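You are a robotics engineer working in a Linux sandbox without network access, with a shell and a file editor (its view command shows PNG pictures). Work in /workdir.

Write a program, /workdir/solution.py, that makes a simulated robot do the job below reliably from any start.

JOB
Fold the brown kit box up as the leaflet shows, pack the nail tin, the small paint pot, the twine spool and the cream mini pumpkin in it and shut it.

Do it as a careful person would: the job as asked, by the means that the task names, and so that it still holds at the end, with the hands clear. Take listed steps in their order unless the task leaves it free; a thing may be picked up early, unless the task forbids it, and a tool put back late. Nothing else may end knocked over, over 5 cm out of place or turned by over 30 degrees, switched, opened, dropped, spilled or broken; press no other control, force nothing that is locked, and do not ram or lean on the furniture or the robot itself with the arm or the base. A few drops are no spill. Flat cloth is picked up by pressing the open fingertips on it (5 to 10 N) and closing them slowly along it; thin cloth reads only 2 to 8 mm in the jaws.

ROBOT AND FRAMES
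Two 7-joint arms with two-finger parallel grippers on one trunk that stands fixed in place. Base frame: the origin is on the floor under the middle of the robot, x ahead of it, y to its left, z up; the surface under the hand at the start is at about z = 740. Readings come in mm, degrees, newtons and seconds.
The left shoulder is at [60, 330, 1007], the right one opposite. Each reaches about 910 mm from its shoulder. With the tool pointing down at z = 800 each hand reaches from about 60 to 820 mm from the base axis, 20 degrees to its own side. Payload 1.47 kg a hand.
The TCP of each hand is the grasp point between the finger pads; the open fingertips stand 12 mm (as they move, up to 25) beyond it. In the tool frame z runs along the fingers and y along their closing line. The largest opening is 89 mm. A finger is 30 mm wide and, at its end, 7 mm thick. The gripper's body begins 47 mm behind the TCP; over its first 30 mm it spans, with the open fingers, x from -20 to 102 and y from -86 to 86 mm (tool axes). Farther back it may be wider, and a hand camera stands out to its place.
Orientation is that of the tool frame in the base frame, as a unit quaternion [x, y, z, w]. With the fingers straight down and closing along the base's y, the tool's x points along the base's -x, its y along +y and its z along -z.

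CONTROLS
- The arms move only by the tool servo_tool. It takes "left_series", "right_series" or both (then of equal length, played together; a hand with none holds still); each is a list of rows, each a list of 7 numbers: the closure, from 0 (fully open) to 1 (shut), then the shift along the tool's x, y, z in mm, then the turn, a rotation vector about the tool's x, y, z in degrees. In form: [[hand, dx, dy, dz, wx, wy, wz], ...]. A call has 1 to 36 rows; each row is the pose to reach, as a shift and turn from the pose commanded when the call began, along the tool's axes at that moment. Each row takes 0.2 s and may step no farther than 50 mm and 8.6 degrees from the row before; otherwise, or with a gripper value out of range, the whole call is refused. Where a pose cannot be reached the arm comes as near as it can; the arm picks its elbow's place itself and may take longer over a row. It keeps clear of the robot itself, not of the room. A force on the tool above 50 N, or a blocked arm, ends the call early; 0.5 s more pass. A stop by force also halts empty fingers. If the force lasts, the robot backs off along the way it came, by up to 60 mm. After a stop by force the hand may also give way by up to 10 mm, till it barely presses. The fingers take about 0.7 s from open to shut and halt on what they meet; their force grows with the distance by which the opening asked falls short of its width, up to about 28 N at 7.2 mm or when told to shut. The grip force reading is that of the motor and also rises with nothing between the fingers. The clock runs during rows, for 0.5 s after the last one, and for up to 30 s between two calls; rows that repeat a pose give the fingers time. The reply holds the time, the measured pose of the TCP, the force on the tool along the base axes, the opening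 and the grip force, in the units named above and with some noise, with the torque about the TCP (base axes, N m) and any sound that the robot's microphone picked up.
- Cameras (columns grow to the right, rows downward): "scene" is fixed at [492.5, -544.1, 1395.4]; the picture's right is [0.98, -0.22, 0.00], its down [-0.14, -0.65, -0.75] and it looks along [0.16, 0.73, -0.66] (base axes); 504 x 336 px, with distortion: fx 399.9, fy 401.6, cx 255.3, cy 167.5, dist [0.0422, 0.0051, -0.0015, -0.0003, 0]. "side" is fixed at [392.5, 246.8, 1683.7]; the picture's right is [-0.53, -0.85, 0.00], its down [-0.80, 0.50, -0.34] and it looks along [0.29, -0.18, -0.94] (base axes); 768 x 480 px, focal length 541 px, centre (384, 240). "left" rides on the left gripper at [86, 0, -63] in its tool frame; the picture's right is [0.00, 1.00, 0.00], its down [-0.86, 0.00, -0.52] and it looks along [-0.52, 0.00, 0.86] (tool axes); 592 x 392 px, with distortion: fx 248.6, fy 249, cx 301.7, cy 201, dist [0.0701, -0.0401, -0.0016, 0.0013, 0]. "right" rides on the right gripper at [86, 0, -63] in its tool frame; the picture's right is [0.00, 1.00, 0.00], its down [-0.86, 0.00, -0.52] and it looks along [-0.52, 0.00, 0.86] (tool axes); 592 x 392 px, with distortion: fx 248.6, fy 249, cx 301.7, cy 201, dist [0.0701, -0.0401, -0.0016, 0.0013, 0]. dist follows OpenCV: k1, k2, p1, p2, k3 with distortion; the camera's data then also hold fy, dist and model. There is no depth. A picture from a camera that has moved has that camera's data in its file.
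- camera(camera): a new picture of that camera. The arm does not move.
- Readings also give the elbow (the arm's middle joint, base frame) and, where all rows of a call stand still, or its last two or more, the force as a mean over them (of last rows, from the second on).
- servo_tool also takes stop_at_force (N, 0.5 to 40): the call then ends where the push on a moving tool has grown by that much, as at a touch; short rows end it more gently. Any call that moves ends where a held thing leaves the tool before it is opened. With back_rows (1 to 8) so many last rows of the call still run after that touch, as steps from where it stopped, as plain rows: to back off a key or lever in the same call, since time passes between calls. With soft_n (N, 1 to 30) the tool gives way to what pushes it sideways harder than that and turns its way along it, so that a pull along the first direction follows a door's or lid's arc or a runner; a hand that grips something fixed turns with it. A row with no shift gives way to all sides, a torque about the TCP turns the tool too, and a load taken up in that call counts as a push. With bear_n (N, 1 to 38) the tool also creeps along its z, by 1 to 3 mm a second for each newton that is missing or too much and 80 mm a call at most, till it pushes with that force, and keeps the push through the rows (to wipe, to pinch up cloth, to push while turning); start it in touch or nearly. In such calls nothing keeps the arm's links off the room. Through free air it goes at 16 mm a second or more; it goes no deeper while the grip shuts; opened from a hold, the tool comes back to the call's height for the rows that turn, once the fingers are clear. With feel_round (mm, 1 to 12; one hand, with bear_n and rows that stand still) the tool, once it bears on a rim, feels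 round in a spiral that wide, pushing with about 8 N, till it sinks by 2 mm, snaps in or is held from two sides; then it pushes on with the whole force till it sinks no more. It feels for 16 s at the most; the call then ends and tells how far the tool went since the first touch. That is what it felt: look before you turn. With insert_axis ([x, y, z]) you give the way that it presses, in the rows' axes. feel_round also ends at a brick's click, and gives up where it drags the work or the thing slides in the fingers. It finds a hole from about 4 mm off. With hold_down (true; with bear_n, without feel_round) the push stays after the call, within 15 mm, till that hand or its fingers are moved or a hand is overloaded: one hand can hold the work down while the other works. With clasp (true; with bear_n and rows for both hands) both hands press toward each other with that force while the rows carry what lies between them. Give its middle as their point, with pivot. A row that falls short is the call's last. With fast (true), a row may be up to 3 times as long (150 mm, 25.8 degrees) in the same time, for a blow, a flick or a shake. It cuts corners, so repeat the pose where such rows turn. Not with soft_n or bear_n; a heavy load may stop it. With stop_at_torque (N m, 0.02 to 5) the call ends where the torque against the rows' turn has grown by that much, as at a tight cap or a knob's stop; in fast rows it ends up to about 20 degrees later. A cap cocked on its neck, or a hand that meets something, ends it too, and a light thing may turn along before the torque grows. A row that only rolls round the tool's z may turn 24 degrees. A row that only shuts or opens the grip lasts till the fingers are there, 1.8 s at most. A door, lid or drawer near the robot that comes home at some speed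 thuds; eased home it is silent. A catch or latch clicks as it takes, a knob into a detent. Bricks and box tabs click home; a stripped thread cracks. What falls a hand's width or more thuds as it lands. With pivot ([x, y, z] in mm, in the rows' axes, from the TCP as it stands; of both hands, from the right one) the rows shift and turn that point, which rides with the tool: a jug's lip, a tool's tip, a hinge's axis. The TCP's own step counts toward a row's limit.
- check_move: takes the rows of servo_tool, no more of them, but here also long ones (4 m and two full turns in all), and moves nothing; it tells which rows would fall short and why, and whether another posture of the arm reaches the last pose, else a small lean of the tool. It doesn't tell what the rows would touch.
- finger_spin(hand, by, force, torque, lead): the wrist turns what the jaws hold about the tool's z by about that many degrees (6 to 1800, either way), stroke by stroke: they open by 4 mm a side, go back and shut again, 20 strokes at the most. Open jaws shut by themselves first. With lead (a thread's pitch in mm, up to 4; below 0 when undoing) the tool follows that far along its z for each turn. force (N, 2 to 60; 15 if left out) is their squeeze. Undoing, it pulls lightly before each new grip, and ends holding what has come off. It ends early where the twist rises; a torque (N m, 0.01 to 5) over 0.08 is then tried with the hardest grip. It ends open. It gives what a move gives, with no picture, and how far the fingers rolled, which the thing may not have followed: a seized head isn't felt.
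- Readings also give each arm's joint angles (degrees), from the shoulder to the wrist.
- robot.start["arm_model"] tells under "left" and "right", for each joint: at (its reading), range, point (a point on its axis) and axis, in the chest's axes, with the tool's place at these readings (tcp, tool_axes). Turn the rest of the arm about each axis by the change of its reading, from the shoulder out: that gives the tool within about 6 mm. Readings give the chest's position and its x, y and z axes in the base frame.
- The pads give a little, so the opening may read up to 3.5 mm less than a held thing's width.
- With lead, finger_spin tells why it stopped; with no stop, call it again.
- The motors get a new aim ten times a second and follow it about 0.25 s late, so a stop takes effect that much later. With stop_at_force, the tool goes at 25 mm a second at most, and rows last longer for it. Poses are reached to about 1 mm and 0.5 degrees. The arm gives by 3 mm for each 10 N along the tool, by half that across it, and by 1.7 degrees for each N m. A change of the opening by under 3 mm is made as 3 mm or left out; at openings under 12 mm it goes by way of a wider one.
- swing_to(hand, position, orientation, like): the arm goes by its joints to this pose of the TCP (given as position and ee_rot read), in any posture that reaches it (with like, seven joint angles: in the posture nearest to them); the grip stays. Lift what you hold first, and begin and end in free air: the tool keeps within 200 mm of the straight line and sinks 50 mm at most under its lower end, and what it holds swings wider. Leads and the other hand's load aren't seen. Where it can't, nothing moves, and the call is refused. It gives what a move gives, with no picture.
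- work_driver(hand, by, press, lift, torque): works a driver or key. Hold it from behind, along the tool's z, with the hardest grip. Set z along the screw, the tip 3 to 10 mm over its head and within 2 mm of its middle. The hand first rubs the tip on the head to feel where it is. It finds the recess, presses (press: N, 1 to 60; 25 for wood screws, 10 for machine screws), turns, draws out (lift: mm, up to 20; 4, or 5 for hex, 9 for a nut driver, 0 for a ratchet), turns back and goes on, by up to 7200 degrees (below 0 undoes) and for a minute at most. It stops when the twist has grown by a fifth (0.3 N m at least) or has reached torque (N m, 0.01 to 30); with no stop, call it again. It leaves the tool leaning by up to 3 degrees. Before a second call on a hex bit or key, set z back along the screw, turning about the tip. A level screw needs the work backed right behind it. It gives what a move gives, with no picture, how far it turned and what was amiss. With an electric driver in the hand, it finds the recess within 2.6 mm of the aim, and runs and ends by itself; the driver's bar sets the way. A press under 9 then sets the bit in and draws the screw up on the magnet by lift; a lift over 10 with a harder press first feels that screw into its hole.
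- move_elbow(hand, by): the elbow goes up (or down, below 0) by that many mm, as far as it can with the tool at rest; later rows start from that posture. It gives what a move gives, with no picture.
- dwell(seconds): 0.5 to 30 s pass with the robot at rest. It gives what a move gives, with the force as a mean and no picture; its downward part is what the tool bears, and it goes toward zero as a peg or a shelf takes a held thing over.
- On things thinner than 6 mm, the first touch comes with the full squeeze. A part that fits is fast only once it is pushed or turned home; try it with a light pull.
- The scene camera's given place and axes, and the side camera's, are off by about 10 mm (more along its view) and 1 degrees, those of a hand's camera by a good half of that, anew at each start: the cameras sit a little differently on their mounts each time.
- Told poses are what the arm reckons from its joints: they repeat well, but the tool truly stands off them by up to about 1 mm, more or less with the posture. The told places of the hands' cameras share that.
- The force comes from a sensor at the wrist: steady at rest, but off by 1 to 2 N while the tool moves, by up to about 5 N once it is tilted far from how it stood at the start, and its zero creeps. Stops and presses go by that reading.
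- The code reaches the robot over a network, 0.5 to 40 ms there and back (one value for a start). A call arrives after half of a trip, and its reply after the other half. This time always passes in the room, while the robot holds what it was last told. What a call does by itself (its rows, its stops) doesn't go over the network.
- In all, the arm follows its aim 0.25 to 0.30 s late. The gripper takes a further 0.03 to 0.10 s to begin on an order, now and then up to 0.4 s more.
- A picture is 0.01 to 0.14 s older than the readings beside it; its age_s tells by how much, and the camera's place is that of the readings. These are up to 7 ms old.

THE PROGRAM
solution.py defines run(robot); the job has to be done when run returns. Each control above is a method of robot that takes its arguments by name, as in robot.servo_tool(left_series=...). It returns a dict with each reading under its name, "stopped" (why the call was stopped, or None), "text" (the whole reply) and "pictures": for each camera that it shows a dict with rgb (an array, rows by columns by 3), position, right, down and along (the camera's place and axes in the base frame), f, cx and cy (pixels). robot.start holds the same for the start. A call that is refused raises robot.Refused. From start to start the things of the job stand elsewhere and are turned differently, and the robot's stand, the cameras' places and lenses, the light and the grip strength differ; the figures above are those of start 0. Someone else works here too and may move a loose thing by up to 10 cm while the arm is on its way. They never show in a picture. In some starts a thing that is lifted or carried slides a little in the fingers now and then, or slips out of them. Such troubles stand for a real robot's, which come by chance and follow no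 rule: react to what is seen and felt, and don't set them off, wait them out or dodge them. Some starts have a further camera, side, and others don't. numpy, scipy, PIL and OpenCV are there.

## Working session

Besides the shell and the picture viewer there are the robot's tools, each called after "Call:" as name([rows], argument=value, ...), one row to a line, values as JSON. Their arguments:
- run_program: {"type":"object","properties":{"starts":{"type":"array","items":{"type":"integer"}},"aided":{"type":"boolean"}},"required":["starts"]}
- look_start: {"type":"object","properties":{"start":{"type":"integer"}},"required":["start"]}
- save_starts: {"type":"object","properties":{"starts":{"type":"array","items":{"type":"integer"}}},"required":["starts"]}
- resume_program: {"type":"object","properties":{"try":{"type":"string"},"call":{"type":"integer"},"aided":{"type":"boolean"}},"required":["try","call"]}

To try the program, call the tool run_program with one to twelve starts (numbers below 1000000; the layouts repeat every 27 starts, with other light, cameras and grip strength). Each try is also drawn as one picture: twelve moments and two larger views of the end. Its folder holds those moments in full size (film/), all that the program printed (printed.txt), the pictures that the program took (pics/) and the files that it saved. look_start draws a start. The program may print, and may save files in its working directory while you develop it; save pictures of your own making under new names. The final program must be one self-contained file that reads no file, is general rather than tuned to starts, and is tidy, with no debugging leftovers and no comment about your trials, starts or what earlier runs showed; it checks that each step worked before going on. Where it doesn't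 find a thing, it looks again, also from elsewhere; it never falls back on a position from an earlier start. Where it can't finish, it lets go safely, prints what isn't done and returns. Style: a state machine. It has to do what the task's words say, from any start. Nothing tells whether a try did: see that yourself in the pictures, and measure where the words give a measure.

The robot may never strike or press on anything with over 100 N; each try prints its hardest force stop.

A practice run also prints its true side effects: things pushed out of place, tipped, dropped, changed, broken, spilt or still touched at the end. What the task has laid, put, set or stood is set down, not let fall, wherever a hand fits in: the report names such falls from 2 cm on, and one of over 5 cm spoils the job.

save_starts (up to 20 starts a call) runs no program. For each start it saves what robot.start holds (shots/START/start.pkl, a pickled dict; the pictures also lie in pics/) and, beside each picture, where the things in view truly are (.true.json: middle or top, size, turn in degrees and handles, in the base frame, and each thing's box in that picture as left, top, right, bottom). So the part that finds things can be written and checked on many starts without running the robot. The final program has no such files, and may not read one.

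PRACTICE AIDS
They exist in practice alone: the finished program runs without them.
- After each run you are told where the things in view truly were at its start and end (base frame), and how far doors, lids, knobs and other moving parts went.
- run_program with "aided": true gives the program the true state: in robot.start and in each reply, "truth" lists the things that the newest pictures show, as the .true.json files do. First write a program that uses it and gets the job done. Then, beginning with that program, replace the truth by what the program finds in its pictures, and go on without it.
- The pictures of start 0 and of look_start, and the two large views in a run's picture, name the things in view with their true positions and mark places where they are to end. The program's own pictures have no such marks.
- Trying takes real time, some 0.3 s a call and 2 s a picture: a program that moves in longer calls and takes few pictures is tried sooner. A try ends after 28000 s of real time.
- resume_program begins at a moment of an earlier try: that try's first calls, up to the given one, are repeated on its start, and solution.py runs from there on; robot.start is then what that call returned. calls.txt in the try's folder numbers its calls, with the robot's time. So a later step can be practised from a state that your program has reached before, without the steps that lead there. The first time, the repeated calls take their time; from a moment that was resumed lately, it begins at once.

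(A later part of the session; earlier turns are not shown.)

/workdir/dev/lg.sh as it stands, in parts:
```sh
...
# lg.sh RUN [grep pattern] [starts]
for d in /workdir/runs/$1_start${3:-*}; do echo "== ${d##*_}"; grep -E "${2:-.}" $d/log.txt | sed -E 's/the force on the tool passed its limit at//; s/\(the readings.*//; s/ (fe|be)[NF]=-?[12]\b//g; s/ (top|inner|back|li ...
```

Call:
run_program(starts=[28,22,8,12,3,25,17,20], aided=true)

```text
start 28: the program ran to its end; ended at 156 s after 101 calls; force stops 0; side effects: none; picture: runs/062_start28/film.png
truly, at the start (base frame, mm): brown kit box middle [566.0, 70.0, 741.0], turned -10.0 degrees; nail tin middle [787.0, 191.0, 753.0], turned 19.0 degrees; brown kit box inside top [566.0, 72.0, 743.0], turned -10.0 degrees; small paint pot middle [813.0, 27.0, 757.0], turned -53.0 degrees; twine spool middle [768.0, -116.0, 757.0], turned 27.0 degrees; cream mini pumpkin middle [606.0, -188.0, 758.0], turned 150.0 degrees; brown kit box left back ear middle [476.0, 193.0, 741.0], turned to 0.0 degrees (shut 90.0, open 0.0); brown kit box left side middle [457.0, 90.0, 741.0], turned to 0.0 degrees (shut 90.0, open 0.0); brown kit box left lid wing middle [504.0, 294.0, 741.0], turned to 0.0 degrees (shut 90.0, open 0.0); brown kit box back wall middle [585.0, 174.0, 741.0], turned to -0.0 degrees (shut 90.0, open 0.0); brown kit box left front ear middle [438.0, -16.0, 741.0], turned to -0.0 degrees (shut 90.0, open 0.0); brown kit box inner wall middle [537.0, -87.0, 741.0], turned to 0.0 degrees (shut 90.0, open 0.0); brown kit box lid middle [603.0, 273.0, 741.0], turned to 0.0 degrees (shut 90.0, open 0.0); brown kit box wall top middle [542.0, -61.0, 741.0], turned to -0.0 degrees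 (shut 90.0, open 0.0); brown kit box front wall middle [547.0, -34.0, 741.0], turned to -0.0 degrees (shut 90.0, open 0.0); brown kit box right back ear middle [693.0, 154.0, 741.0], turned to 0.0 degrees (shut 90.0, open 0.0)
truly, at the end (base frame, mm): brown kit box middle [407.0, 32.0, 742.0], turned -3.0 degrees; nail tin middle [787.0, 191.0, 753.0], turned 19.0 degrees; brown kit box inside top [407.0, 34.0, 743.0], turned -3.0 degrees; small paint pot middle [813.0, 27.0, 757.0], turned -53.0 degrees; twine spool middle [768.0, -116.0, 757.0], turned 27.0 degrees; cream mini pumpkin middle [606.0, -188.0, 758.0], turned 150.0 degrees; brown kit box left back ear middle [320.0, 142.0, 765.0], turned to -1.3 degrees (shut 90.0, open 0.0); brown kit box right side middle [516.0, 28.0, 751.0], turned to 23.7 degrees (shut 90.0, open 0.0); brown kit box right front ear middle [511.0, -80.0, 751.0], turned to -0.2 degrees (shut 90.0, open 0.0); brown kit box left lid wing middle [316.0, 246.0, 742.0], turned to 0.0 degrees (shut 90.0, open 0.0); brown kit box left side middle [315.0, 36.0, 765.0], turned to 77.2 degrees (shut 90.0, open 0.0); brown kit box right back ear middle [520.0, 133.0, 751.0], turned to -0.0 degrees (shut 90.0, open 0.0); brown kit box back wall middle [412.0, 138.0, 742.0], turned to -0.0 degrees (shut 90.0, open 0.0); brown kit box lid middle [416.0, 239.0, 741.0], turned to 0.0 degrees (shut 90.0, open 0.0); brown kit box front wall middle [403.0, -73.0, 742.0], turned to 0.0 degrees (shut 90.0, open 0.0); brown kit box wall top middle [401.0, -101.0, 742.0], turned to 0.1 degrees (shut 90.0, open 0.0)
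truly, parts that move: brown kit box left back ear turns from 90 (shut) to 0 (open) degrees: 0 at the start, -1.6 to 0 on the way, -1.3 at the end; brown kit box left side turns from 90 (shut) to 0 (open) degrees: 0 at the start, 0 to 135.1 on the way, 77.2 at the end; brown kit box left lid wing turns from 90 (shut) to 0 (open) degrees: 0 at the start, 0 to 0 on the way, 0 at the end; brown kit box back wall turns from 90 (shut) to 0 (open) degrees: -0 at the start, -0.4 to 0.4 on the way, -0 at the end; brown kit box left front ear turns from 90 (shut) to 0 (open) degrees: -0 at the start, -1.7 to -0 on the way, -1.2 at the end; brown kit box inner wall turns from 90 (shut) to 0 (open) degrees: 0 at the start, 0 to 0 on the way, 0 at the end; brown kit box lid turns from 90 (shut) to 0 (open) degrees: 0 at the start, 0 to 0 on the way, 0 at the end; brown kit box wall top turns from 90 (shut) to 0 (open) degrees: -0 at the start, -0 to 0.1 on the way, 0.1 at the end

start 22: the program ran to its end; ended at 604 s after 394 calls; force stops 0; side effects: none; picture: runs/062_start22/film.png
truly, at the start (base frame, mm): brown kit box middle [622.0, 29.0, 741.0], turned 158.0 degrees; nail tin middle [859.0, 278.0, 753.0], turned -155.0 degrees; brown kit box inside top [621.0, 27.0, 743.0], turned 158.0 degrees; small paint pot middle [881.0, 130.0, 757.0], turned 50.0 degrees; twine spool middle [809.0, -138.0, 757.0], turned -67.0 degrees; cream mini pumpkin middle [812.0, -34.0, 758.0], turned -78.0 degrees; brown kit box right front ear middle [559.0, 169.0, 741.0], turned to -0.0 degrees (shut 90.0, open 0.0); brown kit box right lid wing middle [451.0, -129.0, 741.0], turned to 0.0 degrees (shut 90.0, open 0.0); brown kit box right side middle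 [519.0, 70.0, 741.0], turned to 0.0 degrees (shut 90.0, open 0.0); brown kit box right back ear middle [480.0, -28.0, 741.0], turned to 0.0 degrees (shut 90.0, open 0.0); brown kit box lid middle [545.0, -163.0, 741.0], turned to 0.0 degrees (shut 90.0, open 0.0); brown kit box lid flap middle [510.0, -252.0, 741.0], turned to 0.0 degrees (shut 90.0, open 0.0); brown kit box front wall middle [661.0, 127.0, 741.0], turned to -0.0 degrees (shut 90.0, open 0.0); brown kit box wall top middle [671.0, 152.0, 741.0], turned to -0.0 degrees (shut 90.0, open 0.0); brown kit box inner wall middle [681.0, 177.0, 741.0], turned to 0.0 degrees (shut 90.0, open 0.0); brown kit box back wall middle [583.0, -70.0, 741.0], turned to -0.0 degrees (shut 90.0, open 0.0)
truly, at the end (base frame, mm): brown kit box middle [508.0, 72.0, 741.0], turned 179.0 degrees; brown kit box inside top [508.0, 70.0, 743.0], turned 179.0 degrees; brown kit box wall top middle [509.0, 150.0, 790.0], turned to 80.8 degrees (shut 90.0, open 0.0); brown kit box front wall middle [509.0, 153.0, 766.0], turned to 89.5 degrees (shut 90.0, open 0.0); brown kit box inner wall middle [509.0, 146.0, 767.0], turned to 98.2 degrees (shut 90.0, open 0.0); brown kit box lid flap middle [509.0, 143.0, 766.0], turned to 89.5 degrees (shut 90.0, open 0.0); brown kit box lid middle [508.0, 67.0, 788.0], turned to 90.9 degrees (shut 90.0, open 0.0); brown kit box back wall middle [507.0, -10.0, 766.0], turned to 90.4 degrees (shut 90.0, open 0.0); brown kit box left lid wing middle [591.0, 68.0, 769.0], turned to 87.7 degrees (shut 90.0, open 0.0); brown kit box left side middle [595.0, 70.0, 766.0], turned to 89.4 degrees (shut 90.0, open 0.0); brown kit box right lid wing middle [425.0, 71.0, 769.0], turned to 87.7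 degrees (shut 90.0, open 0.0); brown kit box right side middle [421.0, 73.0, 766.0], turned to 89.4 degrees (shut 90.0, open 0.0); stake side middle [635.0, 550.0, 769.0], turned -90.0 degrees; wheel rack middle [635.0, 580.0, 748.0], turned -90.0 degrees; large wheel middle [577.0, 610.0, 775.0], turned 180.0 degrees
truly, parts that move: brown kit box right front ear turns from 90 (shut) to 0 (open) degrees: -0 at the start, -1.3 to 146.4 on the way, 89.6 at the end; brown kit box right lid wing turns from 90 (shut) to 0 (open) degrees: 0 at the start, 0 to 126.2 on the way, 87.7 at the end; brown kit box right side turns from 90 (shut) to 0 (open) degrees: 0 at the start, 0 to 134.9 on the way, 89.4 at the end; brown kit box right back ear turns from 90 (shut) to 0 (open) degrees: 0 at the start, -1.3 to 170.5 on the way, 97.3 at the end; brown kit box lid turns from 90 (shut) to 0 (open) degrees: 0 at the start, -1.7 to 90.9 on the way, 90.9 at the end; brown kit box lid flap turns from 90 (shut) to 0 (open) degrees: 0 at the start, 0 to 139.7 on the way, 89.5 at the end; brown kit box front wall turns from 90 (shut) to 0 (open) degrees: -0 at the start, -0 to 90.2 on the way, 89.5 at the end; brown kit box wall top turns from 90 (shut) to 0 (open) degrees: -0 at the start, -0 to 82.8 on the way, 80.8 at the end

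start 8: the program ran to its end; ended at 598 s after 388 calls; force stops 0; side effects: none; picture: runs/062_start8/film.png
truly, at the start (base frame, mm): brown kit box middle [548.0, 202.0, 741.0], turned 2.0 degrees; nail tin middle [794.0, 368.0, 753.0], turned 85.0 degrees; brown kit box inside top [548.0, 204.0, 743.0], turned 2.0 degrees; small paint pot middle [758.0, 76.0, 757.0], turned -85.0 degrees; twine spool middle [691.0, -98.0, 757.0], turned 120.0 degrees; cream mini pumpkin middle [739.0, 244.0, 758.0], turned 45.0 degrees; brown kit box left back ear middle [434.0, 303.0, 741.0], turned to 0.0 degrees (shut 90.0, open 0.0); brown kit box left lid wing middle [440.0, 408.0, 741.0], turned to 0.0 degrees (shut 90.0, open 0.0); brown kit box inner wall middle [554.0, 42.0, 741.0], turned to 0.0 degrees (shut 90.0, open 0.0); brown kit box left side middle [437.0, 198.0, 741.0], turned to 0.0 degrees (shut 90.0, open 0.0); brown kit box back wall middle [544.0, 308.0, 741.0], turned to -0.0 degrees (shut 90.0, open 0.0); brown kit box left front ear middle [441.0, 91.0, 741.0], turned to -0.0 degrees (shut 90.0, open 0.0); brown kit box wall top middle [553.0, 69.0, 741.0], turned to -0.0 degrees (shut 90.0, open 0.0); brown kit box lid middle [540.0, 408.0, 741.0], turned to 0.0 degrees (shut 90.0, open 0.0); brown kit box front wall middle [552.0, 97.0, 741.0], turned to -0.0 degrees (shut 90.0, open 0.0); brown kit box lid flap middle [537.0, 504.0, 741.0], turned to 0.0 degrees (shut 90.0, open 0.0)
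truly, at the end (base frame, mm): brown kit box inside top [508.0, -66.0, 743.0], turned 1.0 degrees; brown kit box wall top middle [510.0, -146.0, 790.0], turned to 79.7 degrees (shut 90.0, open 0.0); brown kit box front wall middle [510.0, -149.0, 766.0], turned to 89.5 degrees (shut 90.0, open 0.0); brown kit box inner wall middle [510.0, -142.0, 767.0], turned to 99.3 degrees (shut 90.0, open 0.0); brown kit box lid flap middle [510.0, -139.0, 767.0], turned to 90.0 degrees (shut 90.0, open 0.0); brown kit box lid middle [508.0, -63.0, 788.0], turned to 90.4 degrees (shut 90.0, open 0.0); brown kit box back wall middle [506.0, 14.0, 766.0], turned to 90.7 degrees (shut 90.0, open 0.0); brown kit box right lid wing middle [591.0, -64.0, 769.0], turned to 87.7 degrees (shut 90.0, open 0.0); brown kit box right side middle [595.0, -65.0, 766.0], turned to 89.4 degrees (shut 90.0, open 0.0); brown kit box left lid wing middle [425.0, -68.0, 769.0], turned to 87.8 degrees (shut 90.0, open 0.0); brown kit box left side middle [421.0, -69.0, 766.0], turned to 89.6 degrees (shut 90.0, open 0.0); napkin holder middle [580.0, -505.0, 774.0], turned -90.0 degrees; kit box leaflet middle [975.0, 102.0, 873.0], turned -89.0 degrees
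truly, parts that move: brown kit box left back ear turns from 90 (shut) to 0 (open) degrees: 0 at the start, -3.9 to 168.8 on the way, 96 at the end; brown kit box left lid wing turns from 90 (shut) to 0 (open) degrees: 0 at the start, -0.7 to 126.7 on the way, 87.8 at the end; brown kit box inner wall turns from 90 (shut) to 0 (open) degrees: 0 at the start, 0 to 111.2 on the way, 99.3 at the end; brown kit box left side turns from 90 (shut) to 0 (open) degrees: 0 at the start, 0 to 136.4 on the way, 89.6 at the end; brown kit box back wall turns from 90 (shut) to 0 (open) degrees: -0 at the start, -0.7 to 90.8 on the way, 90.7 at the end; brown kit box left front ear turns from 90 (shut) to 0 (open) degrees: -0 at the start, -4 to 146 on the way, 89.6 at the end; brown kit box wall top turns from 90 (shut) to 0 (open) degrees: -0 at the start, -0 to 82.1 on the way, 79.7 at the end; brown kit box lid turns from 90 (shut) to 0 (open) degrees: 0 at the start, -3.7 to 90.4 on the way, 90.4 at the end

start 12: the program ran to its end; ended at 636 s after 427 calls; force stops 0; side effects: none; picture: runs/062_start12/film.png
truly, at the start (base frame, mm): brown kit box middle [594.0, -2.0, 741.0], turned 21.0 degrees; nail tin middle [836.0, 32.0, 753.0], turned -34.0 degrees; brown kit box inside top [594.0, 0.0, 743.0], turned 21.0 degrees; small paint pot middle [761.0, 181.0, 757.0], turned 152.0 degrees; twine spool middle [831.0, -187.0, 757.0], turned 125.0 degrees; cream mini pumpkin middle [738.0, -250.0, 758.0], turned -85.0 degrees; brown kit box left lid wing middle [426.0, 158.0, 741.0], turned to 0.0 degrees (shut 90.0, open 0.0); brown kit box lid middle [521.0, 191.0, 741.0], turned to -0.0 degrees (shut 90.0, open 0.0); brown kit box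 left back ear middle [453.0, 57.0, 741.0], turned to 0.0 degrees (shut 90.0, open 0.0); brown kit box lid flap middle [486.0, 281.0, 741.0], turned to 0.0 degrees (shut 90.0, open 0.0); brown kit box back wall middle [556.0, 97.0, 741.0], turned to -0.0 degrees (shut 90.0, open 0.0); brown kit box left front ear middle [529.0, -142.0, 741.0], turned to -0.0 degrees (shut 90.0, open 0.0); brown kit box right lid wing middle [613.0, 230.0, 741.0], turned to 0.0 degrees (shut 90.0, open 0.0); brown kit box left side middle [491.0, -41.0, 741.0], turned to 0.0 degrees (shut 90.0, open 0.0); brown kit box right back ear middle [660.0, 136.0, 741.0], turned to 0.0 degrees (shut 90.0, open 0.0); brown kit box wall top middle [642.0, -126.0, 741.0], turned to -0.0 degrees (shut 90.0, open 0.0)
truly, at the end (base frame, mm): brown kit box inside top [507.0, -68.0, 743.0], turned 1.0 degrees; brown kit box wall top middle [509.0, -149.0, 790.0], turned to 79.9 degrees (shut 90.0, open 0.0); brown kit box lid flap middle [509.0, -141.0, 769.0], turned to 89.7 degrees (shut 90.0, open 0.0); brown kit box front wall middle [509.0, -152.0, 766.0], turned to 89.5 degrees (shut 90.0, open 0.0); brown kit box inner wall middle [509.0, -145.0, 767.0], turned to 99.1 degrees (shut 90.0, open 0.0); brown kit box lid middle [507.0, -65.0, 789.0], turned to 90.5 degrees (shut 90.0, open 0.0); brown kit box back wall middle [505.0, 12.0, 766.0], turned to 89.9 degrees (shut 90.0, open 0.0); brown kit box right lid wing middle [590.0, -66.0, 771.0], turned to 87.7 degrees (shut 90.0, open 0.0); brown kit box right side middle [594.0, -68.0, 766.0], turned to 89.2 degrees (shut 90.0, open 0.0); brown kit box left lid wing middle [424.0, -70.0, 771.0], turned to 87.8 degrees (shut 90.0, open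 0.0); brown kit box left side middle [420.0, -72.0, 766.0], turned to 89.8 degrees (shut 90.0, open 0.0); stake side middle [635.0, 400.0, 769.0], turned -90.0 degrees; wheel rack middle [635.0, 430.0, 748.0], turned -90.0 degrees; large wheel middle [577.0, 460.0, 775.0], turned 180.0 degrees; small wheel middle [687.0, 460.0, 769.0], turned 0.0 degrees; wagon pumpkin middle [795.0, 430.0, 766.0], turned -90.0 degrees
truly, parts that move: brown kit box left lid wing turns from 90 (shut) to 0 (open) degrees: 0 at the start, 0 to 126.7 on the way, 87.8 at the end; brown kit box lid turns from 90 (shut) to 0 (open) degrees: -0 at the start, -1.6 to 90.5 on the way, 90.5 at the end; brown kit box left back ear turns from 90 (shut) to 0 (open) degrees: 0 at the start, -2.1 to 164.1 on the way, 94.4 at the end; brown kit box lid flap turns from 90 (shut) to 0 (open) degrees: 0 at the start, 0 to 139.6 on the way, 89.7 at the end; brown kit box back wall turns from 90 (shut) to 0 (open) degrees: -0 at the start, -0.4 to 90.7 on the way, 89.9 at the end; brown kit box left front ear turns from 90 (shut) to 0 (open) degrees: -0 at the start, -2.1 to 146.3 on the way, 89.6 at the end; brown kit box right lid wing turns from 90 (shut) to 0 (open) degrees: 0 at the start, 0 to 126.3 on the way, 87.7 at the end; brown kit box left side turns from 90 (shut) to 0 (open) degrees: 0 at the start, 0 to 135.4 on the way, 89.8 at the end

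start 3: the program ran to its end; ended at 589 s after 380 calls; force stops 0; side effects: none; picture: runs/062_start3/film.png
truly, at the start (base frame, mm): brown kit box middle [609.0, -6.0, 741.0], turned -5.0 degrees; nail tin middle [789.0, 147.0, 753.0], turned -27.0 degrees; brown kit box inside top [609.0, -4.0, 743.0], turned -5.0 degrees; small paint pot middle [821.0, 68.0, 757.0], turned 71.0 degrees; twine spool middle [809.0, -97.0, 757.0], turned -164.0 degrees; cream mini pumpkin middle [758.0, -210.0, 758.0], turned 36.0 degrees; brown kit box inner wall middle [593.0, -165.0, 741.0], turned to 0.0 degrees (shut 90.0, open 0.0); brown kit box left lid wing middle [529.0, 212.0, 741.0], turned to 0.0 degrees (shut 90.0, open 0.0); brown kit box left back ear middle [509.0, 110.0, 741.0], turned to 0.0 degrees (shut 90.0, open 0.0); brown kit box wall top middle [596.0, -138.0, 741.0], turned to -0.0 degrees (shut 90.0, open 0.0); brown kit box left front ear middle [488.0, -102.0, 741.0], turned to -0.0 degrees (shut 90.0, open 0.0); brown kit box front wall middle [598.0, -111.0, 741.0], turned to -0.0 degrees (shut 90.0, open 0.0); brown kit box lid middle [628.0, 200.0, 741.0], turned to 0.0 degrees (shut 90.0, open 0.0); brown kit box left side middle [498.0, 5.0, 741.0], turned to 0.0 degrees (shut 90.0, open 0.0); brown kit box back wall middle [619.0, 100.0, 741.0], turned to -0.0 degrees (shut 90.0, open 0.0); brown kit box lid flap middle [638.0, 295.0, 741.0], turned to 0.0 degrees (shut 90.0, open 0.0)
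truly, at the end (base frame, mm): brown kit box inside top [509.0, -64.0, 743.0], turned 0.0 degrees; brown kit box wall top middle [510.0, -145.0, 790.0], turned to 81.5 degrees (shut 90.0, open 0.0); brown kit box front wall middle [510.0, -148.0, 766.0], turned to 89.5 degrees (shut 90.0, open 0.0); brown kit box lid flap middle [510.0, -137.0, 768.0], turned to 89.5 degrees (shut 90.0, open 0.0); brown kit box inner wall middle [510.0, -141.0, 767.0], turned to 97.6 degrees (shut 90.0, open 0.0); brown kit box lid middle [509.0, -61.0, 789.0], turned to 90.7 degrees (shut 90.0, open 0.0); brown kit box back wall middle [509.0, 15.0, 766.0], turned to 89.9 degrees (shut 90.0, open 0.0); brown kit box right lid wing middle [592.0, -64.0, 770.0], turned to 87.7 degrees (shut 90.0, open 0.0); brown kit box right side middle [596.0, -66.0, 766.0], turned to 89.2 degrees (shut 90.0, open 0.0); brown kit box left lid wing middle [427.0, -64.0, 770.0], turned to 87.8 degrees (shut 90.0, open 0.0); brown kit box left side middle [423.0, -67.0, 766.0], turned to 89.8 degrees (shut 90.0, open 0.0); stake side middle [585.0, 450.0, 769.0], turned -90.0 degrees; wheel rack middle [585.0, 480.0, 748.0], turned -90.0 degrees; large wheel middle [527.0, 510.0, 775.0], turned 180.0 degrees; small wheel middle [637.0, 510.0, 769.0], turned 0.0 degrees; wagon pumpkin middle [745.0, 480.0, 766.0], turned -90.0 degrees
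truly, parts that move: brown kit box inner wall turns from 90 (shut) to 0 (open) degrees: 0 at the start, 0 to 110.7 on the way, 97.6 at the end; brown kit box left lid wing turns from 90 (shut) to 0 (open) degrees: 0 at the start, 0 to 126.6 on the way, 87.8 at the end; brown kit box left back ear turns from 90 (shut) to 0 (open) degrees: 0 at the start, -0.2 to 164.7 on the way, 91.2 at the end; brown kit box wall top turns from 90 (shut) to 0 (open) degrees: -0 at the start, -0 to 83.7 on the way, 81.5 at the end; brown kit box left front ear turns from 90 (shut) to 0 (open) degrees: -0 at the start, -0.2 to 146.6 on the way, 89.6 at the end; brown kit box front wall turns from 90 (shut) to 0 (open) degrees: -0 at the start, -0 to 90.4 on the way, 89.5 at the end; brown kit box lid turns from 90 (shut) to 0 (open) degrees: 0 at the start, -2.1 to 90.7 on the way, 90.7 at the end; brown kit box left side turns from 90 (shut) to 0 (open) degrees: 0 at the start, 0 to 134.2 on the way, 89.8 at the end

start 25: the program ran to its end; ended at 786 s after 515 calls; force stops 0; side effects: none; picture: runs/062_start25/film.png
truly, at the start (base frame, mm): brown kit box middle [545.0, 227.0, 741.0], turned -164.0 degrees; nail tin middle [775.0, 431.0, 753.0], turned -168.0 degrees; brown kit box inside top [545.0, 225.0, 743.0], turned -164.0 degrees; small paint pot middle [769.0, 177.0, 757.0], turned -26.0 degrees; twine spool middle [803.0, -49.0, 757.0], turned 100.0 degrees; cream mini pumpkin middle [783.0, 38.0, 758.0], turned 161.0 degrees; brown kit box right front ear middle [409.0, 299.0, 741.0], turned to -0.0 degrees (shut 90.0, open 0.0); brown kit box right side middle [439.0, 196.0, 741.0], turned to 0.0 degrees (shut 90.0, open 0.0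); brown kit box right lid wing middle [506.0, -2.0, 741.0], turned to 0.0 degrees (shut 90.0, open 0.0); brown kit box front wall middle [516.0, 328.0, 741.0], turned to -0.0 degrees (shut 90.0, open 0.0); brown kit box wall top middle [508.0, 355.0, 741.0], turned to -0.0 degrees (shut 90.0, open 0.0); brown kit box inner wall middle [501.0, 380.0, 741.0], turned to 0.0 degrees (shut 90.0, open 0.0); brown kit box right back ear middle [468.0, 95.0, 741.0], turned to 0.0 degrees (shut 90.0, open 0.0); brown kit box back wall middle [574.0, 125.0, 741.0], turned to -0.0 degrees (shut 90.0, open 0.0); brown kit box lid flap middle [628.0, -64.0, 741.0], turned to 0.0 degrees (shut 90.0, open 0.0); brown kit box lid middle [602.0, 28.0, 741.0], turned to 0.0 degrees (shut 90.0, open 0.0)
truly, at the end (base frame, mm): brown kit box inside top [523.0, 69.0, 743.0], turned 178.0 degrees; brown kit box wall top middle [525.0, 149.0, 790.0], turned to 78.8 degrees (shut 90.0, open 0.0); brown kit box front wall middle [526.0, 153.0, 766.0], turned to 89.5 degrees (shut 90.0, open 0.0); brown kit box inner wall middle [525.0, 146.0, 767.0], turned to 100.2 degrees (shut 90.0, open 0.0); brown kit box lid flap middle [525.0, 142.0, 763.0], turned to 88.2 degrees (shut 90.0, open 0.0); brown kit box lid middle [523.0, 66.0, 786.0], turned to 92.1 degrees (shut 90.0, open 0.0); brown kit box back wall middle [521.0, -10.0, 766.0], turned to 90.4 degrees (shut 90.0, open 0.0); brown kit box left lid wing middle [606.0, 66.0, 768.0], turned to 87.8 degrees (shut 90.0, open 0.0); brown kit box left side middle [610.0, 68.0, 766.0], turned to 89.8 degrees (shut 90.0, open 0.0); brown kit box right lid wing middle [440.0, 71.0, 768.0], turned to 87.8 degrees (shut 90.0, open 0.0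); brown kit box right side middle [437.0, 73.0, 766.0], turned to 90.1 degrees (shut 90.0, open 0.0); napkin holder middle [580.0, -455.0, 774.0], turned -90.0 degrees; kit box leaflet middle [968.0, 109.0, 873.0], turned -87.0 degrees
truly, parts that move: brown kit box right front ear turns from 90 (shut) to 0 (open) degrees: -0 at the start, -4.5 to 146.1 on the way, 89.6 at the end; brown kit box right side turns from 90 (shut) to 0 (open) degrees: 0 at the start, 0 to 136.7 on the way, 90.1 at the end; brown kit box right lid wing turns from 90 (shut) to 0 (open) degrees: 0 at the start, 0 to 126.7 on the way, 87.8 at the end; brown kit box front wall turns from 90 (shut) to 0 (open) degrees: -0 at the start, -0 to 90.3 on the way, 89.5 at the end; brown kit box wall top turns from 90 (shut) to 0 (open) degrees: -0 at the start, -0 to 81.3 on the way, 78.8 at the end; brown kit box inner wall turns from 90 (shut) to 0 (open) degrees: 0 at the start, 0 to 112.5 on the way, 100.2 at the end; brown kit box right back ear turns from 90 (shut) to 0 (open) degrees: 0 at the start, -4.5 to 166.8 on the way, 96.1 at the end; brown kit box back wall turns from 90 (shut) to 0 (open) degrees: -0 at the start, -0.5 to 90.9 on the way, 90.4 at the end

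start 17: the program ran to its end; ended at 606 s after 377 calls; force stops 0; side effects: none; picture: runs/062_start17/film.png
truly, at the start (base frame, mm): brown kit box middle [598.0, 99.0, 741.0], turned 30.0 degrees; nail tin middle [773.0, 195.0, 753.0], turned 43.0 degrees; brown kit box inside top [597.0, 100.0, 743.0], turned 30.0 degrees; small paint pot middle [818.0, -23.0, 757.0], turned 129.0 degrees; twine spool middle [829.0, 51.0, 757.0], turned -26.0 degrees; cream mini pumpkin middle [810.0, -172.0, 758.0], turned -62.0 degrees; brown kit box lid middle [496.0, 278.0, 741.0], turned to -0.0 degrees (shut 90.0, open 0.0); brown kit box left lid wing middle [407.0, 230.0, 741.0], turned to 0.0 degrees (shut 90.0, open 0.0); brown kit box lid flap middle [448.0, 361.0, 741.0], turned to 0.0 degrees (shut 90.0, open 0.0); brown kit box back wall middle [545.0, 190.0, 741.0], turned to -0.0 degrees (shut 90.0, open 0.0); brown kit box left front ear middle [555.0, -50.0, 741.0], turned to -0.0 degrees (shut 90.0, open 0.0); brown kit box left back ear middle [450.0, 135.0, 741.0], turned to 0.0 degrees (shut 90.0, open 0.0); brown kit box right lid wing middle [581.0, 330.0, 741.0], turned to 0.0 degrees (shut 90.0, open 0.0); brown kit box right back ear middle [642.0, 245.0, 741.0], turned to 0.0 degrees (shut 90.0, open 0.0); brown kit box inner wall middle [677.0, -40.0, 741.0], turned to -0.0 degrees (shut 90.0, open 0.0); brown kit box wall top middle [664.0, -17.0, 741.0], turned to -0.0 degrees (shut 90.0, open 0.0)
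truly, at the end (base frame, mm): brown kit box middle [508.0, -69.0, 741.0], turned 1.0 degrees; brown kit box inside top [508.0, -68.0, 743.0], turned 1.0 degrees; brown kit box wall top middle [509.0, -148.0, 790.0], turned to 82.7 degrees (shut 90.0, open 0.0); brown kit box lid flap middle [509.0, -140.0, 769.0], turned to 88.7 degrees (shut 90.0, open 0.0); brown kit box front wall middle [509.0, -151.0, 766.0], turned to 89.4 degrees (shut 90.0, open 0.0); brown kit box inner wall middle [509.0, -144.0, 767.0], turned to 96.4 degrees (shut 90.0, open 0.0); brown kit box lid middle [508.0, -64.0, 789.0], turned to 91.3 degrees (shut 90.0, open 0.0); brown kit box back wall middle [506.0, 12.0, 766.0], turned to 89.2 degrees (shut 90.0, open 0.0); brown kit box right lid wing middle [590.0, -65.0, 770.0], turned to 87.7 degrees (shut 90.0, open 0.0); brown kit box right side middle [595.0, -68.0, 766.0], turned to 89.2 degrees (shut 90.0, open 0.0); brown kit box left lid wing middle [425.0, -68.0, 770.0], turned to 87.8 degrees (shut 90.0, open 0.0); brown kit box left side middle [421.0, -71.0, 766.0], turned to 89.7 degrees (shut 90.0, open 0.0); napkin holder middle [630.0, -555.0, 774.0], turned -90.0 degrees
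truly, parts that move: brown kit box lid turns from 90 (shut) to 0 (open) degrees: -0 at the start, -2.4 to 91.3 on the way, 91.3 at the end; brown kit box left lid wing turns from 90 (shut) to 0 (open) degrees: 0 at the start, -1.1 to 126.8 on the way, 87.8 at the end; brown kit box lid flap turns from 90 (shut) to 0 (open) degrees: 0 at the start, 0 to 139.8 on the way, 88.7 at the end; brown kit box back wall turns from 90 (shut) to 0 (open) degrees: -0 at the start, -0.8 to 90.7 on the way, 89.2 at the end; brown kit box left front ear turns from 90 (shut) to 0 (open) degrees: -0 at the start, -1.9 to 146 on the way, 89.6 at the end; brown kit box left back ear turns from 90 (shut) to 0 (open) degrees: 0 at the start, -1.9 to 170.2 on the way, 95.1 at the end; brown kit box right lid wing turns from 90 (shut) to 0 (open) degrees: 0 at the start, 0 to 126.5 on the way, 87.7 at the end; brown kit box right back ear turns from 90 (shut) to 0 (open) degrees: 0 at the start, -2 to 168.5 on the way, 94.7 at the end

start 20: the program ran to its end; ended at 650 s after 429 calls; force stops 0; side effects: none; picture: runs/062_start20/film.png
truly, at the start (base frame, mm): brown kit box middle [542.0, 124.0, 741.0], turned 151.0 degrees; nail tin middle [759.0, 126.0, 753.0], turned -96.0 degrees; brown kit box inside top [541.0, 123.0, 743.0], turned 151.0 degrees; small paint pot middle [694.0, -68.0, 757.0], turned -116.0 degrees; twine spool middle [782.0, 38.0, 757.0], turned -91.0 degrees; cream mini pumpkin middle [744.0, 324.0, 758.0], turned -60.0 degrees; brown kit box left lid wing middle [526.0, -108.0, 741.0], turned to 0.0 degrees (shut 90.0, open 0.0); brown kit box left back ear middle [586.0, -22.0, 741.0], turned to 0.0 degrees (shut 90.0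, open 0.0); brown kit box lid middle [440.0, -56.0, 741.0], turned to -0.0 degrees (shut 90.0, open 0.0); brown kit box lid flap middle [393.0, -139.0, 741.0], turned to 0.0 degrees (shut 90.0, open 0.0); brown kit box back wall middle [490.0, 32.0, 741.0], turned to -0.0 degrees (shut 90.0, open 0.0); brown kit box right side middle [445.0, 179.0, 741.0], turned to 0.0 degrees (shut 90.0, open 0.0); brown kit box left side middle [638.0, 70.0, 741.0], turned to 0.0 degrees (shut 90.0, open 0.0); brown kit box right front ear middle [498.0, 272.0, 741.0], turned to -0.0 degrees (shut 90.0, open 0.0); napkin holder middle [580.0, -505.0, 774.0], turned -90.0 degrees; brown kit box right back ear middle [394.0, 87.0, 741.0], turned to 0.0 degrees (shut 90.0, open 0.0)
truly, at the end (base frame, mm): brown kit box inside top [507.0, 67.0, 743.0], turned 180.0 degrees; brown kit box wall top middle [508.0, 147.0, 790.0], turned to 80.6 degrees (shut 90.0, open 0.0); brown kit box front wall middle [508.0, 151.0, 766.0], turned to 89.5 degrees (shut 90.0, open 0.0); brown kit box inner wall middle [508.0, 144.0, 767.0], turned to 98.4 degrees (shut 90.0, open 0.0); brown kit box lid flap middle [508.0, 140.0, 767.0], turned to 89.7 degrees (shut 90.0, open 0.0); brown kit box lid middle [507.0, 64.0, 788.0], turned to 90.7 degrees (shut 90.0, open 0.0); brown kit box back wall middle [507.0, -13.0, 766.0], turned to 90.6 degrees (shut 90.0, open 0.0); brown kit box left lid wing middle [590.0, 66.0, 769.0], turned to 87.7 degrees (shut 90.0, open 0.0); brown kit box left side middle [594.0, 68.0, 766.0], turned to 89.4 degrees (shut 90.0, open 0.0); brown kit box right lid wing middle [425.0, 68.0, 769.0], turned to 87.8 degrees (shut 90.0, open 0.0); brown kit box right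 side middle [421.0, 70.0, 766.0], turned to 89.8 degrees (shut 90.0, open 0.0); napkin holder middle [580.0, -505.0, 774.0], turned -90.0 degrees; kit box leaflet middle [974.0, 100.0, 873.0], turned -90.0 degrees; stake side middle [585.0, 600.0, 769.0], turned -90.0 degrees
truly, parts that move: brown kit box left lid wing turns from 90 (shut) to 0 (open) degrees: 0 at the start, 0 to 126.3 on the way, 87.7 at the end; brown kit box left back ear turns from 90 (shut) to 0 (open) degrees: 0 at the start, -1.2 to 172 on the way, 97.6 at the end; brown kit box lid turns from 90 (shut) to 0 (open) degrees: -0 at the start, -2.1 to 90.7 on the way, 90.7 at the end; brown kit box lid flap turns from 90 (shut) to 0 (open) degrees: 0 at the start, 0 to 139.8 on the way, 89.7 at the end; brown kit box back wall turns from 90 (shut) to 0 (open) degrees: -0 at the start, -0.3 to 90.7 on the way, 90.6 at the end; brown kit box right side turns from 90 (shut) to 0 (open) degrees: 0 at the start, 0 to 134.2 on the way, 89.8 at the end; brown kit box left side turns from 90 (shut) to 0 (open) degrees: 0 at the start, 0 to 135.2 on the way, 89.4 at the end; brown kit box right front ear turns from 90 (shut) to 0 (open) degrees: -0 at the start, -0.1 to 146.2 on the way, 89.6 at the end
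```

```bash
cd /workdir; echo == 28; sed -E 's/ (fe|be)[NF]=-?[0-9]+//g' runs/062_start28/log.txt | cut -c1-170; for s in 22 8 12 3 25 17 20; do echo "== $s"; grep -E "Trouble|!!|probe|clicks|searched|Not done|aim |The box" runs/062_start$s/log.txt | sed -E 's/; the commanded pose.*//; s/ (fe|be|s|w)[NF]=-?[0-9]+//g; s/ (top|inner|front|flap)=[0-9]+//g' | cut -c1-140; done
```

```text
== 28
16s #8 survey1 [565.9  70.6] -10.3 met[98 93 91 83 90 92 94 95]  | d[ 0.2 -0.6] 0.3 t0  edge 395.4 0.24
  16s #8 things l tin[787. 192.]:0.74 e1.1 t pot[811.  28.]:0.54 e2.1 spool[ 768. -116.]:0.71 e0.5 mpkin[ 606. -189.]:0.86 e0.7
35s #20 look3 [488.4  28.6] -1.6 met[72 93 98 77]  | d[-0.4 -0.6] -0.4 t0  
63s #36 look4 [489.3  28.5] -1.4 met[85 97 94 75] sN=79 | d[-0.3 -0.5] 0.4 t0 
!! 84 far_side:854 left hand out of reach, approached as far as the arm can: row 6 (row 6: the arm would meet the robot's body; short by 31.0 mm and 0.0 degrees)
Trouble in far_side: a pose is out of reach
99s #61 look5 [416.   28.9] -3.3 met[46 51 44 42]  | d[-2.  0.] -0.7 t0 sF=23 
!! 117 far_side:854 left hand out of reach, approached as far as the arm can: row 6 (row 6: the arm would meet the robot's body; short by 30.0 mm and 0.0 degrees)
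Trouble in far_side: a pose is out of reach
132s #85 look6 [415.8  29.5] -1.1 met[29 33 62 27]  | d[-9.8  0.3] -1.9 t0 sF=24 
!! 149 far_side:854 left hand out of reach, approached as far as the arm can: row 6 (row 6: the arm would meet the robot's body; short by 33.0 mm and 0.0 degrees)
Trouble in far_side: a pose is out of reach
Not done: folding up the second side, folding in the ears, folding up the front wall, locking the inner wall, folding up the back wall, folding the lid's wings, folding t
== 22
!! 294 inner_wall:971 heard: click, click
  294s #182 clicks 2 [-0.4 -0.3 19.6]: d[ 0.8 -0.8] 0.2 t1
  563s #365 probe raised [0.6 0.4] -0.3 lid=37 met[18 66 15 61] d[0.2 0. ] -0.5 t0 back=91 lid=36
  580s #377 probe wings [-2.5 -7.7] -1.4 lid=67 met[48 37 33 66] d[-2.9 -6.9] -1.5 t0 back=91 lid=66
The box is folded, packed and shut.
== 8
!! 291 inner_wall:971 heard: click, click
  291s #177 clicks 2 [-1.4  1.9 22.7]: d[-1.1  0.9] 0.5 t2
  557s #359 probe raised [1.7 1.4] 0.2 lid=36 met[52 41 44 50] d[1.4 0.6] 0.4 t0 back=91 lid=37
  572s #371 probe wings [-1.  -3.7] 1.7 lid=68 met[28 45 55 81] d[-2.6 -3.4] 1.4 t0 back=91 lid=67
The box is folded, packed and shut.
== 12
!! 276 inner_wall:971 heard: click, click
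  276s #165 clicks 2 [ 0.2  0.4 20.1]: d[0.4 0.6] 0.5 t0
  407s #256 aim nail tin was [837.5  31.6] seen None 0.61 true [867.0, 82.0, 753.0]
Trouble in pick: the nail tin is no longer where it was
  429s #276 aim nail tin was [866.6  79.3] seen [869.6  82.3] 0.71 true [868.0, 82.0, 753.0]
!! 468 place:1220 stopped in row 1 (right hand): the held thing left the tool
Trouble in place: stopped in row 1 (right hand): the held thing left the tool
  596s #398 probe raised [ 1.  -1.5] -0.0 lid=36 met[63 24 52 72] d[ 0.  -0.5] 0.5 t0 back=91 lid=36
  611s #410 probe wings [-2.4 -7.1] 1.7 lid=67 met[22 30 18 75] d[-4.  -5.4] 2.5 t0 back=91 lid=66
The box is folded, packed and shut.
== 3
!! 280 inner_wall:971 heard: click, click
  280s #167 clicks 2 [-2.4  0.7 20.8]: d[-0.1  2. ] 0.3 t3
  549s #350 probe raised [ 0.6 -0.5] -0.1 lid=37 met[66 34 53 65] d[-0.3  2. ] -0.1 t0 back=91 lid=37
  563s #362 probe wings [-1.2 -5.7] 1.4 lid=67 met[10 51  6 80] d[-2.3 -4. ] 0.9 t0 back=91 lid=67
!! 578 tuck_flap:1308 stopped in row 18 (right hand): the held thing left the tool
The box is folded, packed and shut.
== 25
!! 283 inner_wall:961 stopped in row 10 (left hand): the held thing left the tool
!! 302 inner_wall:971 heard: click, click
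  302s #182 clicks 2 [ 0.3  0.1 18.3]: d[-1.6 -0.2] -0.1 t0
  searched [np.float64(0.22285714285714286), np.float64(0.38858695652173914), np.float64(0.5032258064516129), np.float64(0.2618384401114206)
  searched [np.float64(0.14835164835164835), np.float64(0.3935309973045822), np.float64(0.59), np.float64(0.23294117647058823)]
  searched [np.float64(0.1925133689839572), np.float64(0.39285714285714285), np.float64(0.6166666666666667), np.float64(0.22458628841607564)
  473s #293 aim cream mini pumpkin was [783.7  35.8] seen None 0.80 true [734.0, 6.0, 758.0]
Trouble in pick: the cream mini pumpkin is no longer where it was
  602s #386 probe raised [0.3 0. ] -0.4 lid=37 met[37 59 29 63] d[ 0.7 -0.7] 0.3 t0 back=91 lid=36
  618s #398 probe wings [-2.1 -5.9] -1.9 lid=67 met[35 37 61 70] d[-2.4 -6.7] -1.7 t0 back=91 lid=66
Trouble in tuck_flap: the far wing is not home
  673s #436 probe raised [11.6  2.8] -1.1 lid=73 met[30 20 22 65] d[11.3  0.3] -1.1 t0 back=88 lid=94
  690s #448 probe wings [11.3  2. ] -1.5 lid=82 met[30  2 68 73] d[11.3  0.3] -1.1 t0 back=88 lid=94
Trouble in tuck_flap: the lid is not home
  744s #486 probe raised [ 1.7 -2.3] -0.0 lid=70 met[25 17  8 62] d[ 0.7 -3.6] -0.1 t0 back=90 lid=92
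  761s #498 probe wings [ 1.3 -2.3] -0.1 lid=83 met[24  3 64 60] d[ 0.7 -3.6] -0.1 t0 back=90 lid=92
Trouble in tuck_flap: the lid is not home
Not done: shutting the box.
== 17
!! 289 inner_wall:971 heard: click, click
  289s #166 clicks 2 [-2.4  1.  20.9]: d[-0.3  1.2] -0.3 t3
  564s #348 probe raised [ 1.5 -0.4] -0.1 lid=36 met[54 14 33 51] d[ 0.2 -1.3] -0.5 t0 back=91 lid=36
  580s #360 probe wings [-1.5 -5.9] 1.0 lid=67 met[30 49 42 55] d[-2.9 -5.3] 0.5 t0 back=91 lid=66
The box is folded, packed and shut.
== 20
!! 296 inner_wall:971 heard: click, click
  296s #177 clicks 2 [ 0.2 -1.9 20.1]: d[-1.3  0.8] -0.8 t1
  455s #286 aim nail tin was [759.8 126.8] seen [760.2 118.2] 0.64 true [760.0, 105.0, 753.0]
  456s #288 aim nail tin was [760.2 118.2] seen None 0.64 true [765.0, 44.0, 753.0]
Trouble in pick: the nail tin is no longer where it was
  510s #328 aim small paint pot was [694.3 -67.6] seen None 0.73 true [694.0, -68.0, 757.0]
Trouble in pick: the small paint pot is no longer where it was
  532s #349 aim small paint pot was [694.3 -68.5] seen [693.5 -69.1] 0.39 true [694.0, -68.0, 757.0]
  610s #400 probe raised [-0.2  0. ] 0.2 lid=36 met[29 58 28 60] d[-1.2 -0.1] 0.0 t0 back=91 lid=36
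  626s #412 probe wings [-3.5 -5.7] -0.9 lid=68 met[48 26 80 78] d[-4.2 -4.1] -1.0 t0 back=91 lid=67
The box is folded, packed and shut.
```

```bash
cd /workdir; grep -E "far_side|near_side" runs/062_start28/moves.txt | cut -c1-200 | head -24 | tail -16
```

```text
40 far_side:845 servo 71.2 |F [ 50.3 -48.7 109.1] F[-1.1  0.1 -0.2] w88.8 q[ 15  49  21  64  -2  91 123] |L [-108.1   50.4  109.8] F[-0.2 -0.3  0.5] w30.0 q[  6 -12  34 147  -1  34 130]
41 far_side:846 servo 73.0 |F [ 50.3 -48.8 109.1] F[-1.1  0.2 -0.1] w88.8 q[ 15  49  21  64  -2  91 123] |L [-90.5  49.6  21.3] F[-0.4 -0.2  0.8] w30.0 q[  3   8  33 146 -32  21 154]
42 far_side:847 servo 74.1 |F [ 50.3 -48.8 109. ] F[-1.1  0.1 -0.3] w88.8 q[ 15  49  21  64  -2  91 123] |L [-90.5  49.4  21.6] F[-0.3 -0.1  0.7] w2.8 q[  3   8  33 146 -32  21 154]
43 far_side:848 servo 78.0 |F [ 50.3 -48.8 109. ] F[-1.1  0.3 -0.2] w88.8 q[ 15  49  21  64  -2  91 123] |L [-144.2   46.8    7.9] F[-0.4 -0.3  1.9] w2.8 q[133  27 -68 162  28  -3 131]
44 far_side:850 servo 79.4 |F [ 89.1 -50.8  59.2] F[-0.9  0.1 -0.3] w88.8 q[ 14  51  22  71  -4  84 123] |L [-94.7  50.5   8.1] F[-0.6 -0.5  1.8] w2.8 q[133  27 -68 162  28  -3 131]
45 far_side:851 servo 80.7 |F [ 88.7 -50.9  60.2] F[-0.1 -0.2  1.9] w2.8 q[ 14  51  22  68  -4  86 123] |L [-95.   50.6   7.6] F[-3.2  0.3  3.1] w3.2 q[133  27 -68 162  28  -3 131]
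46 far_side:853 servo 82.2 |F [ 87.6 -51.1  59.5] F[-2.1  0.3  0.5] w2.8 q[ 14  51  22  68  -4  86 123] |L [-95.4  50.6   7.8] F[-0.2  0.2  0.6] w36.0 q[133  27 -68 162  28  -3 131]
47 far_side:854 servo 84.1 |F [ 88.5 -50.6  59.6] F[-1.5 -0.1  0.8] w2.8 q[ 15  51  22  67  -4  87 123] |L [-134.7  153.1  121.6] F[-0.2  0.   0.5] w36.0 q[ 175   92 -110  175   70   66   90]
62 far_side:844 servo 102.7 |F [118.4 -54.1 118.9] F[-0.7 -0.  -0.3] w88.4 q[ 12  40  23  77  -4  83 111] |L [ 53.9 183.8 180.1] F[0.1 0.1 0.1] w88.8 q[ 115   15 -112  130   40   62  -18]
63 far_side:844 servo 103.6 |F [125.  -43.6 108.9] F[-1.  -0.1  0. ] w88.4 q[ 16  49  20  64  -2  91 123] |L [ 53.8 183.7 180.1] F[0.1 0.  0.2] w88.8 q[ 115   16 -112  130   40   62  -18]
64 far_side:845 servo 106.5 |F [124.9 -43.5 109.1] F[-1.2 -0.1 -0.2] w88.4 q[ 16  49  20  64  -2  91 123] |L [-108.5   50.5  110.2] F[-0.2  0.2  0.7] w30.0 q[ 153   71 -108  151   66   71   88]
65 far_side:846 servo 108.2 |F [125.  -43.5 109.1] F[-1.1  0.1 -0.2] w88.4 q[ 16  49  20  64  -2  91 123] |L [-90.4  50.6  21.8] F[-0.3  0.1  0.6] w30.0 q[144  65 -89 151  80  57  82]
66 far_side:847 servo 109.4 |F [125.  -43.5 109.1] F[-1.  -0.1 -0.5] w88.4 q[ 16  49  20  64  -2  91 123] |L [-90.6  50.6  21.9] F[-0.2 -0.   0.5] w2.8 q[144  65 -89 151  80  56  82]
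67 far_side:848 servo 111.7 |F [124.9 -43.5 109. ] F[-1.1  0.1 -0.5] w88.4 q[ 16  49  20  64  -2  91 123] |L [-72.7  46.2   8.3] F[-0.2  0.4  2. ] w2.8 q[141  43 -69 154  80  12  92]
68 far_side:850 servo 113.0 |F [ 88.9 -51.4  59.1] F[-1.2  0.2 -0.4] w88.4 q[ 14  51  22  70  -3  84 123] |L [-95.1  50.1   8.2] F[-0.5  0.2  1.8] w2.8 q[141  43 -69 154  80  12  92]
69 far_side:851 servo 114.2 |F [ 88.4 -50.9  59.4] F[-2.3  0.3 -0.3] w3.2 q[ 15  51  21  68  -3  86 122] |L [-94.6  50.2   7.8] F[ 1.  -0.3  0.7] w2.8 q[141  44 -68 154  80  12  92]
```

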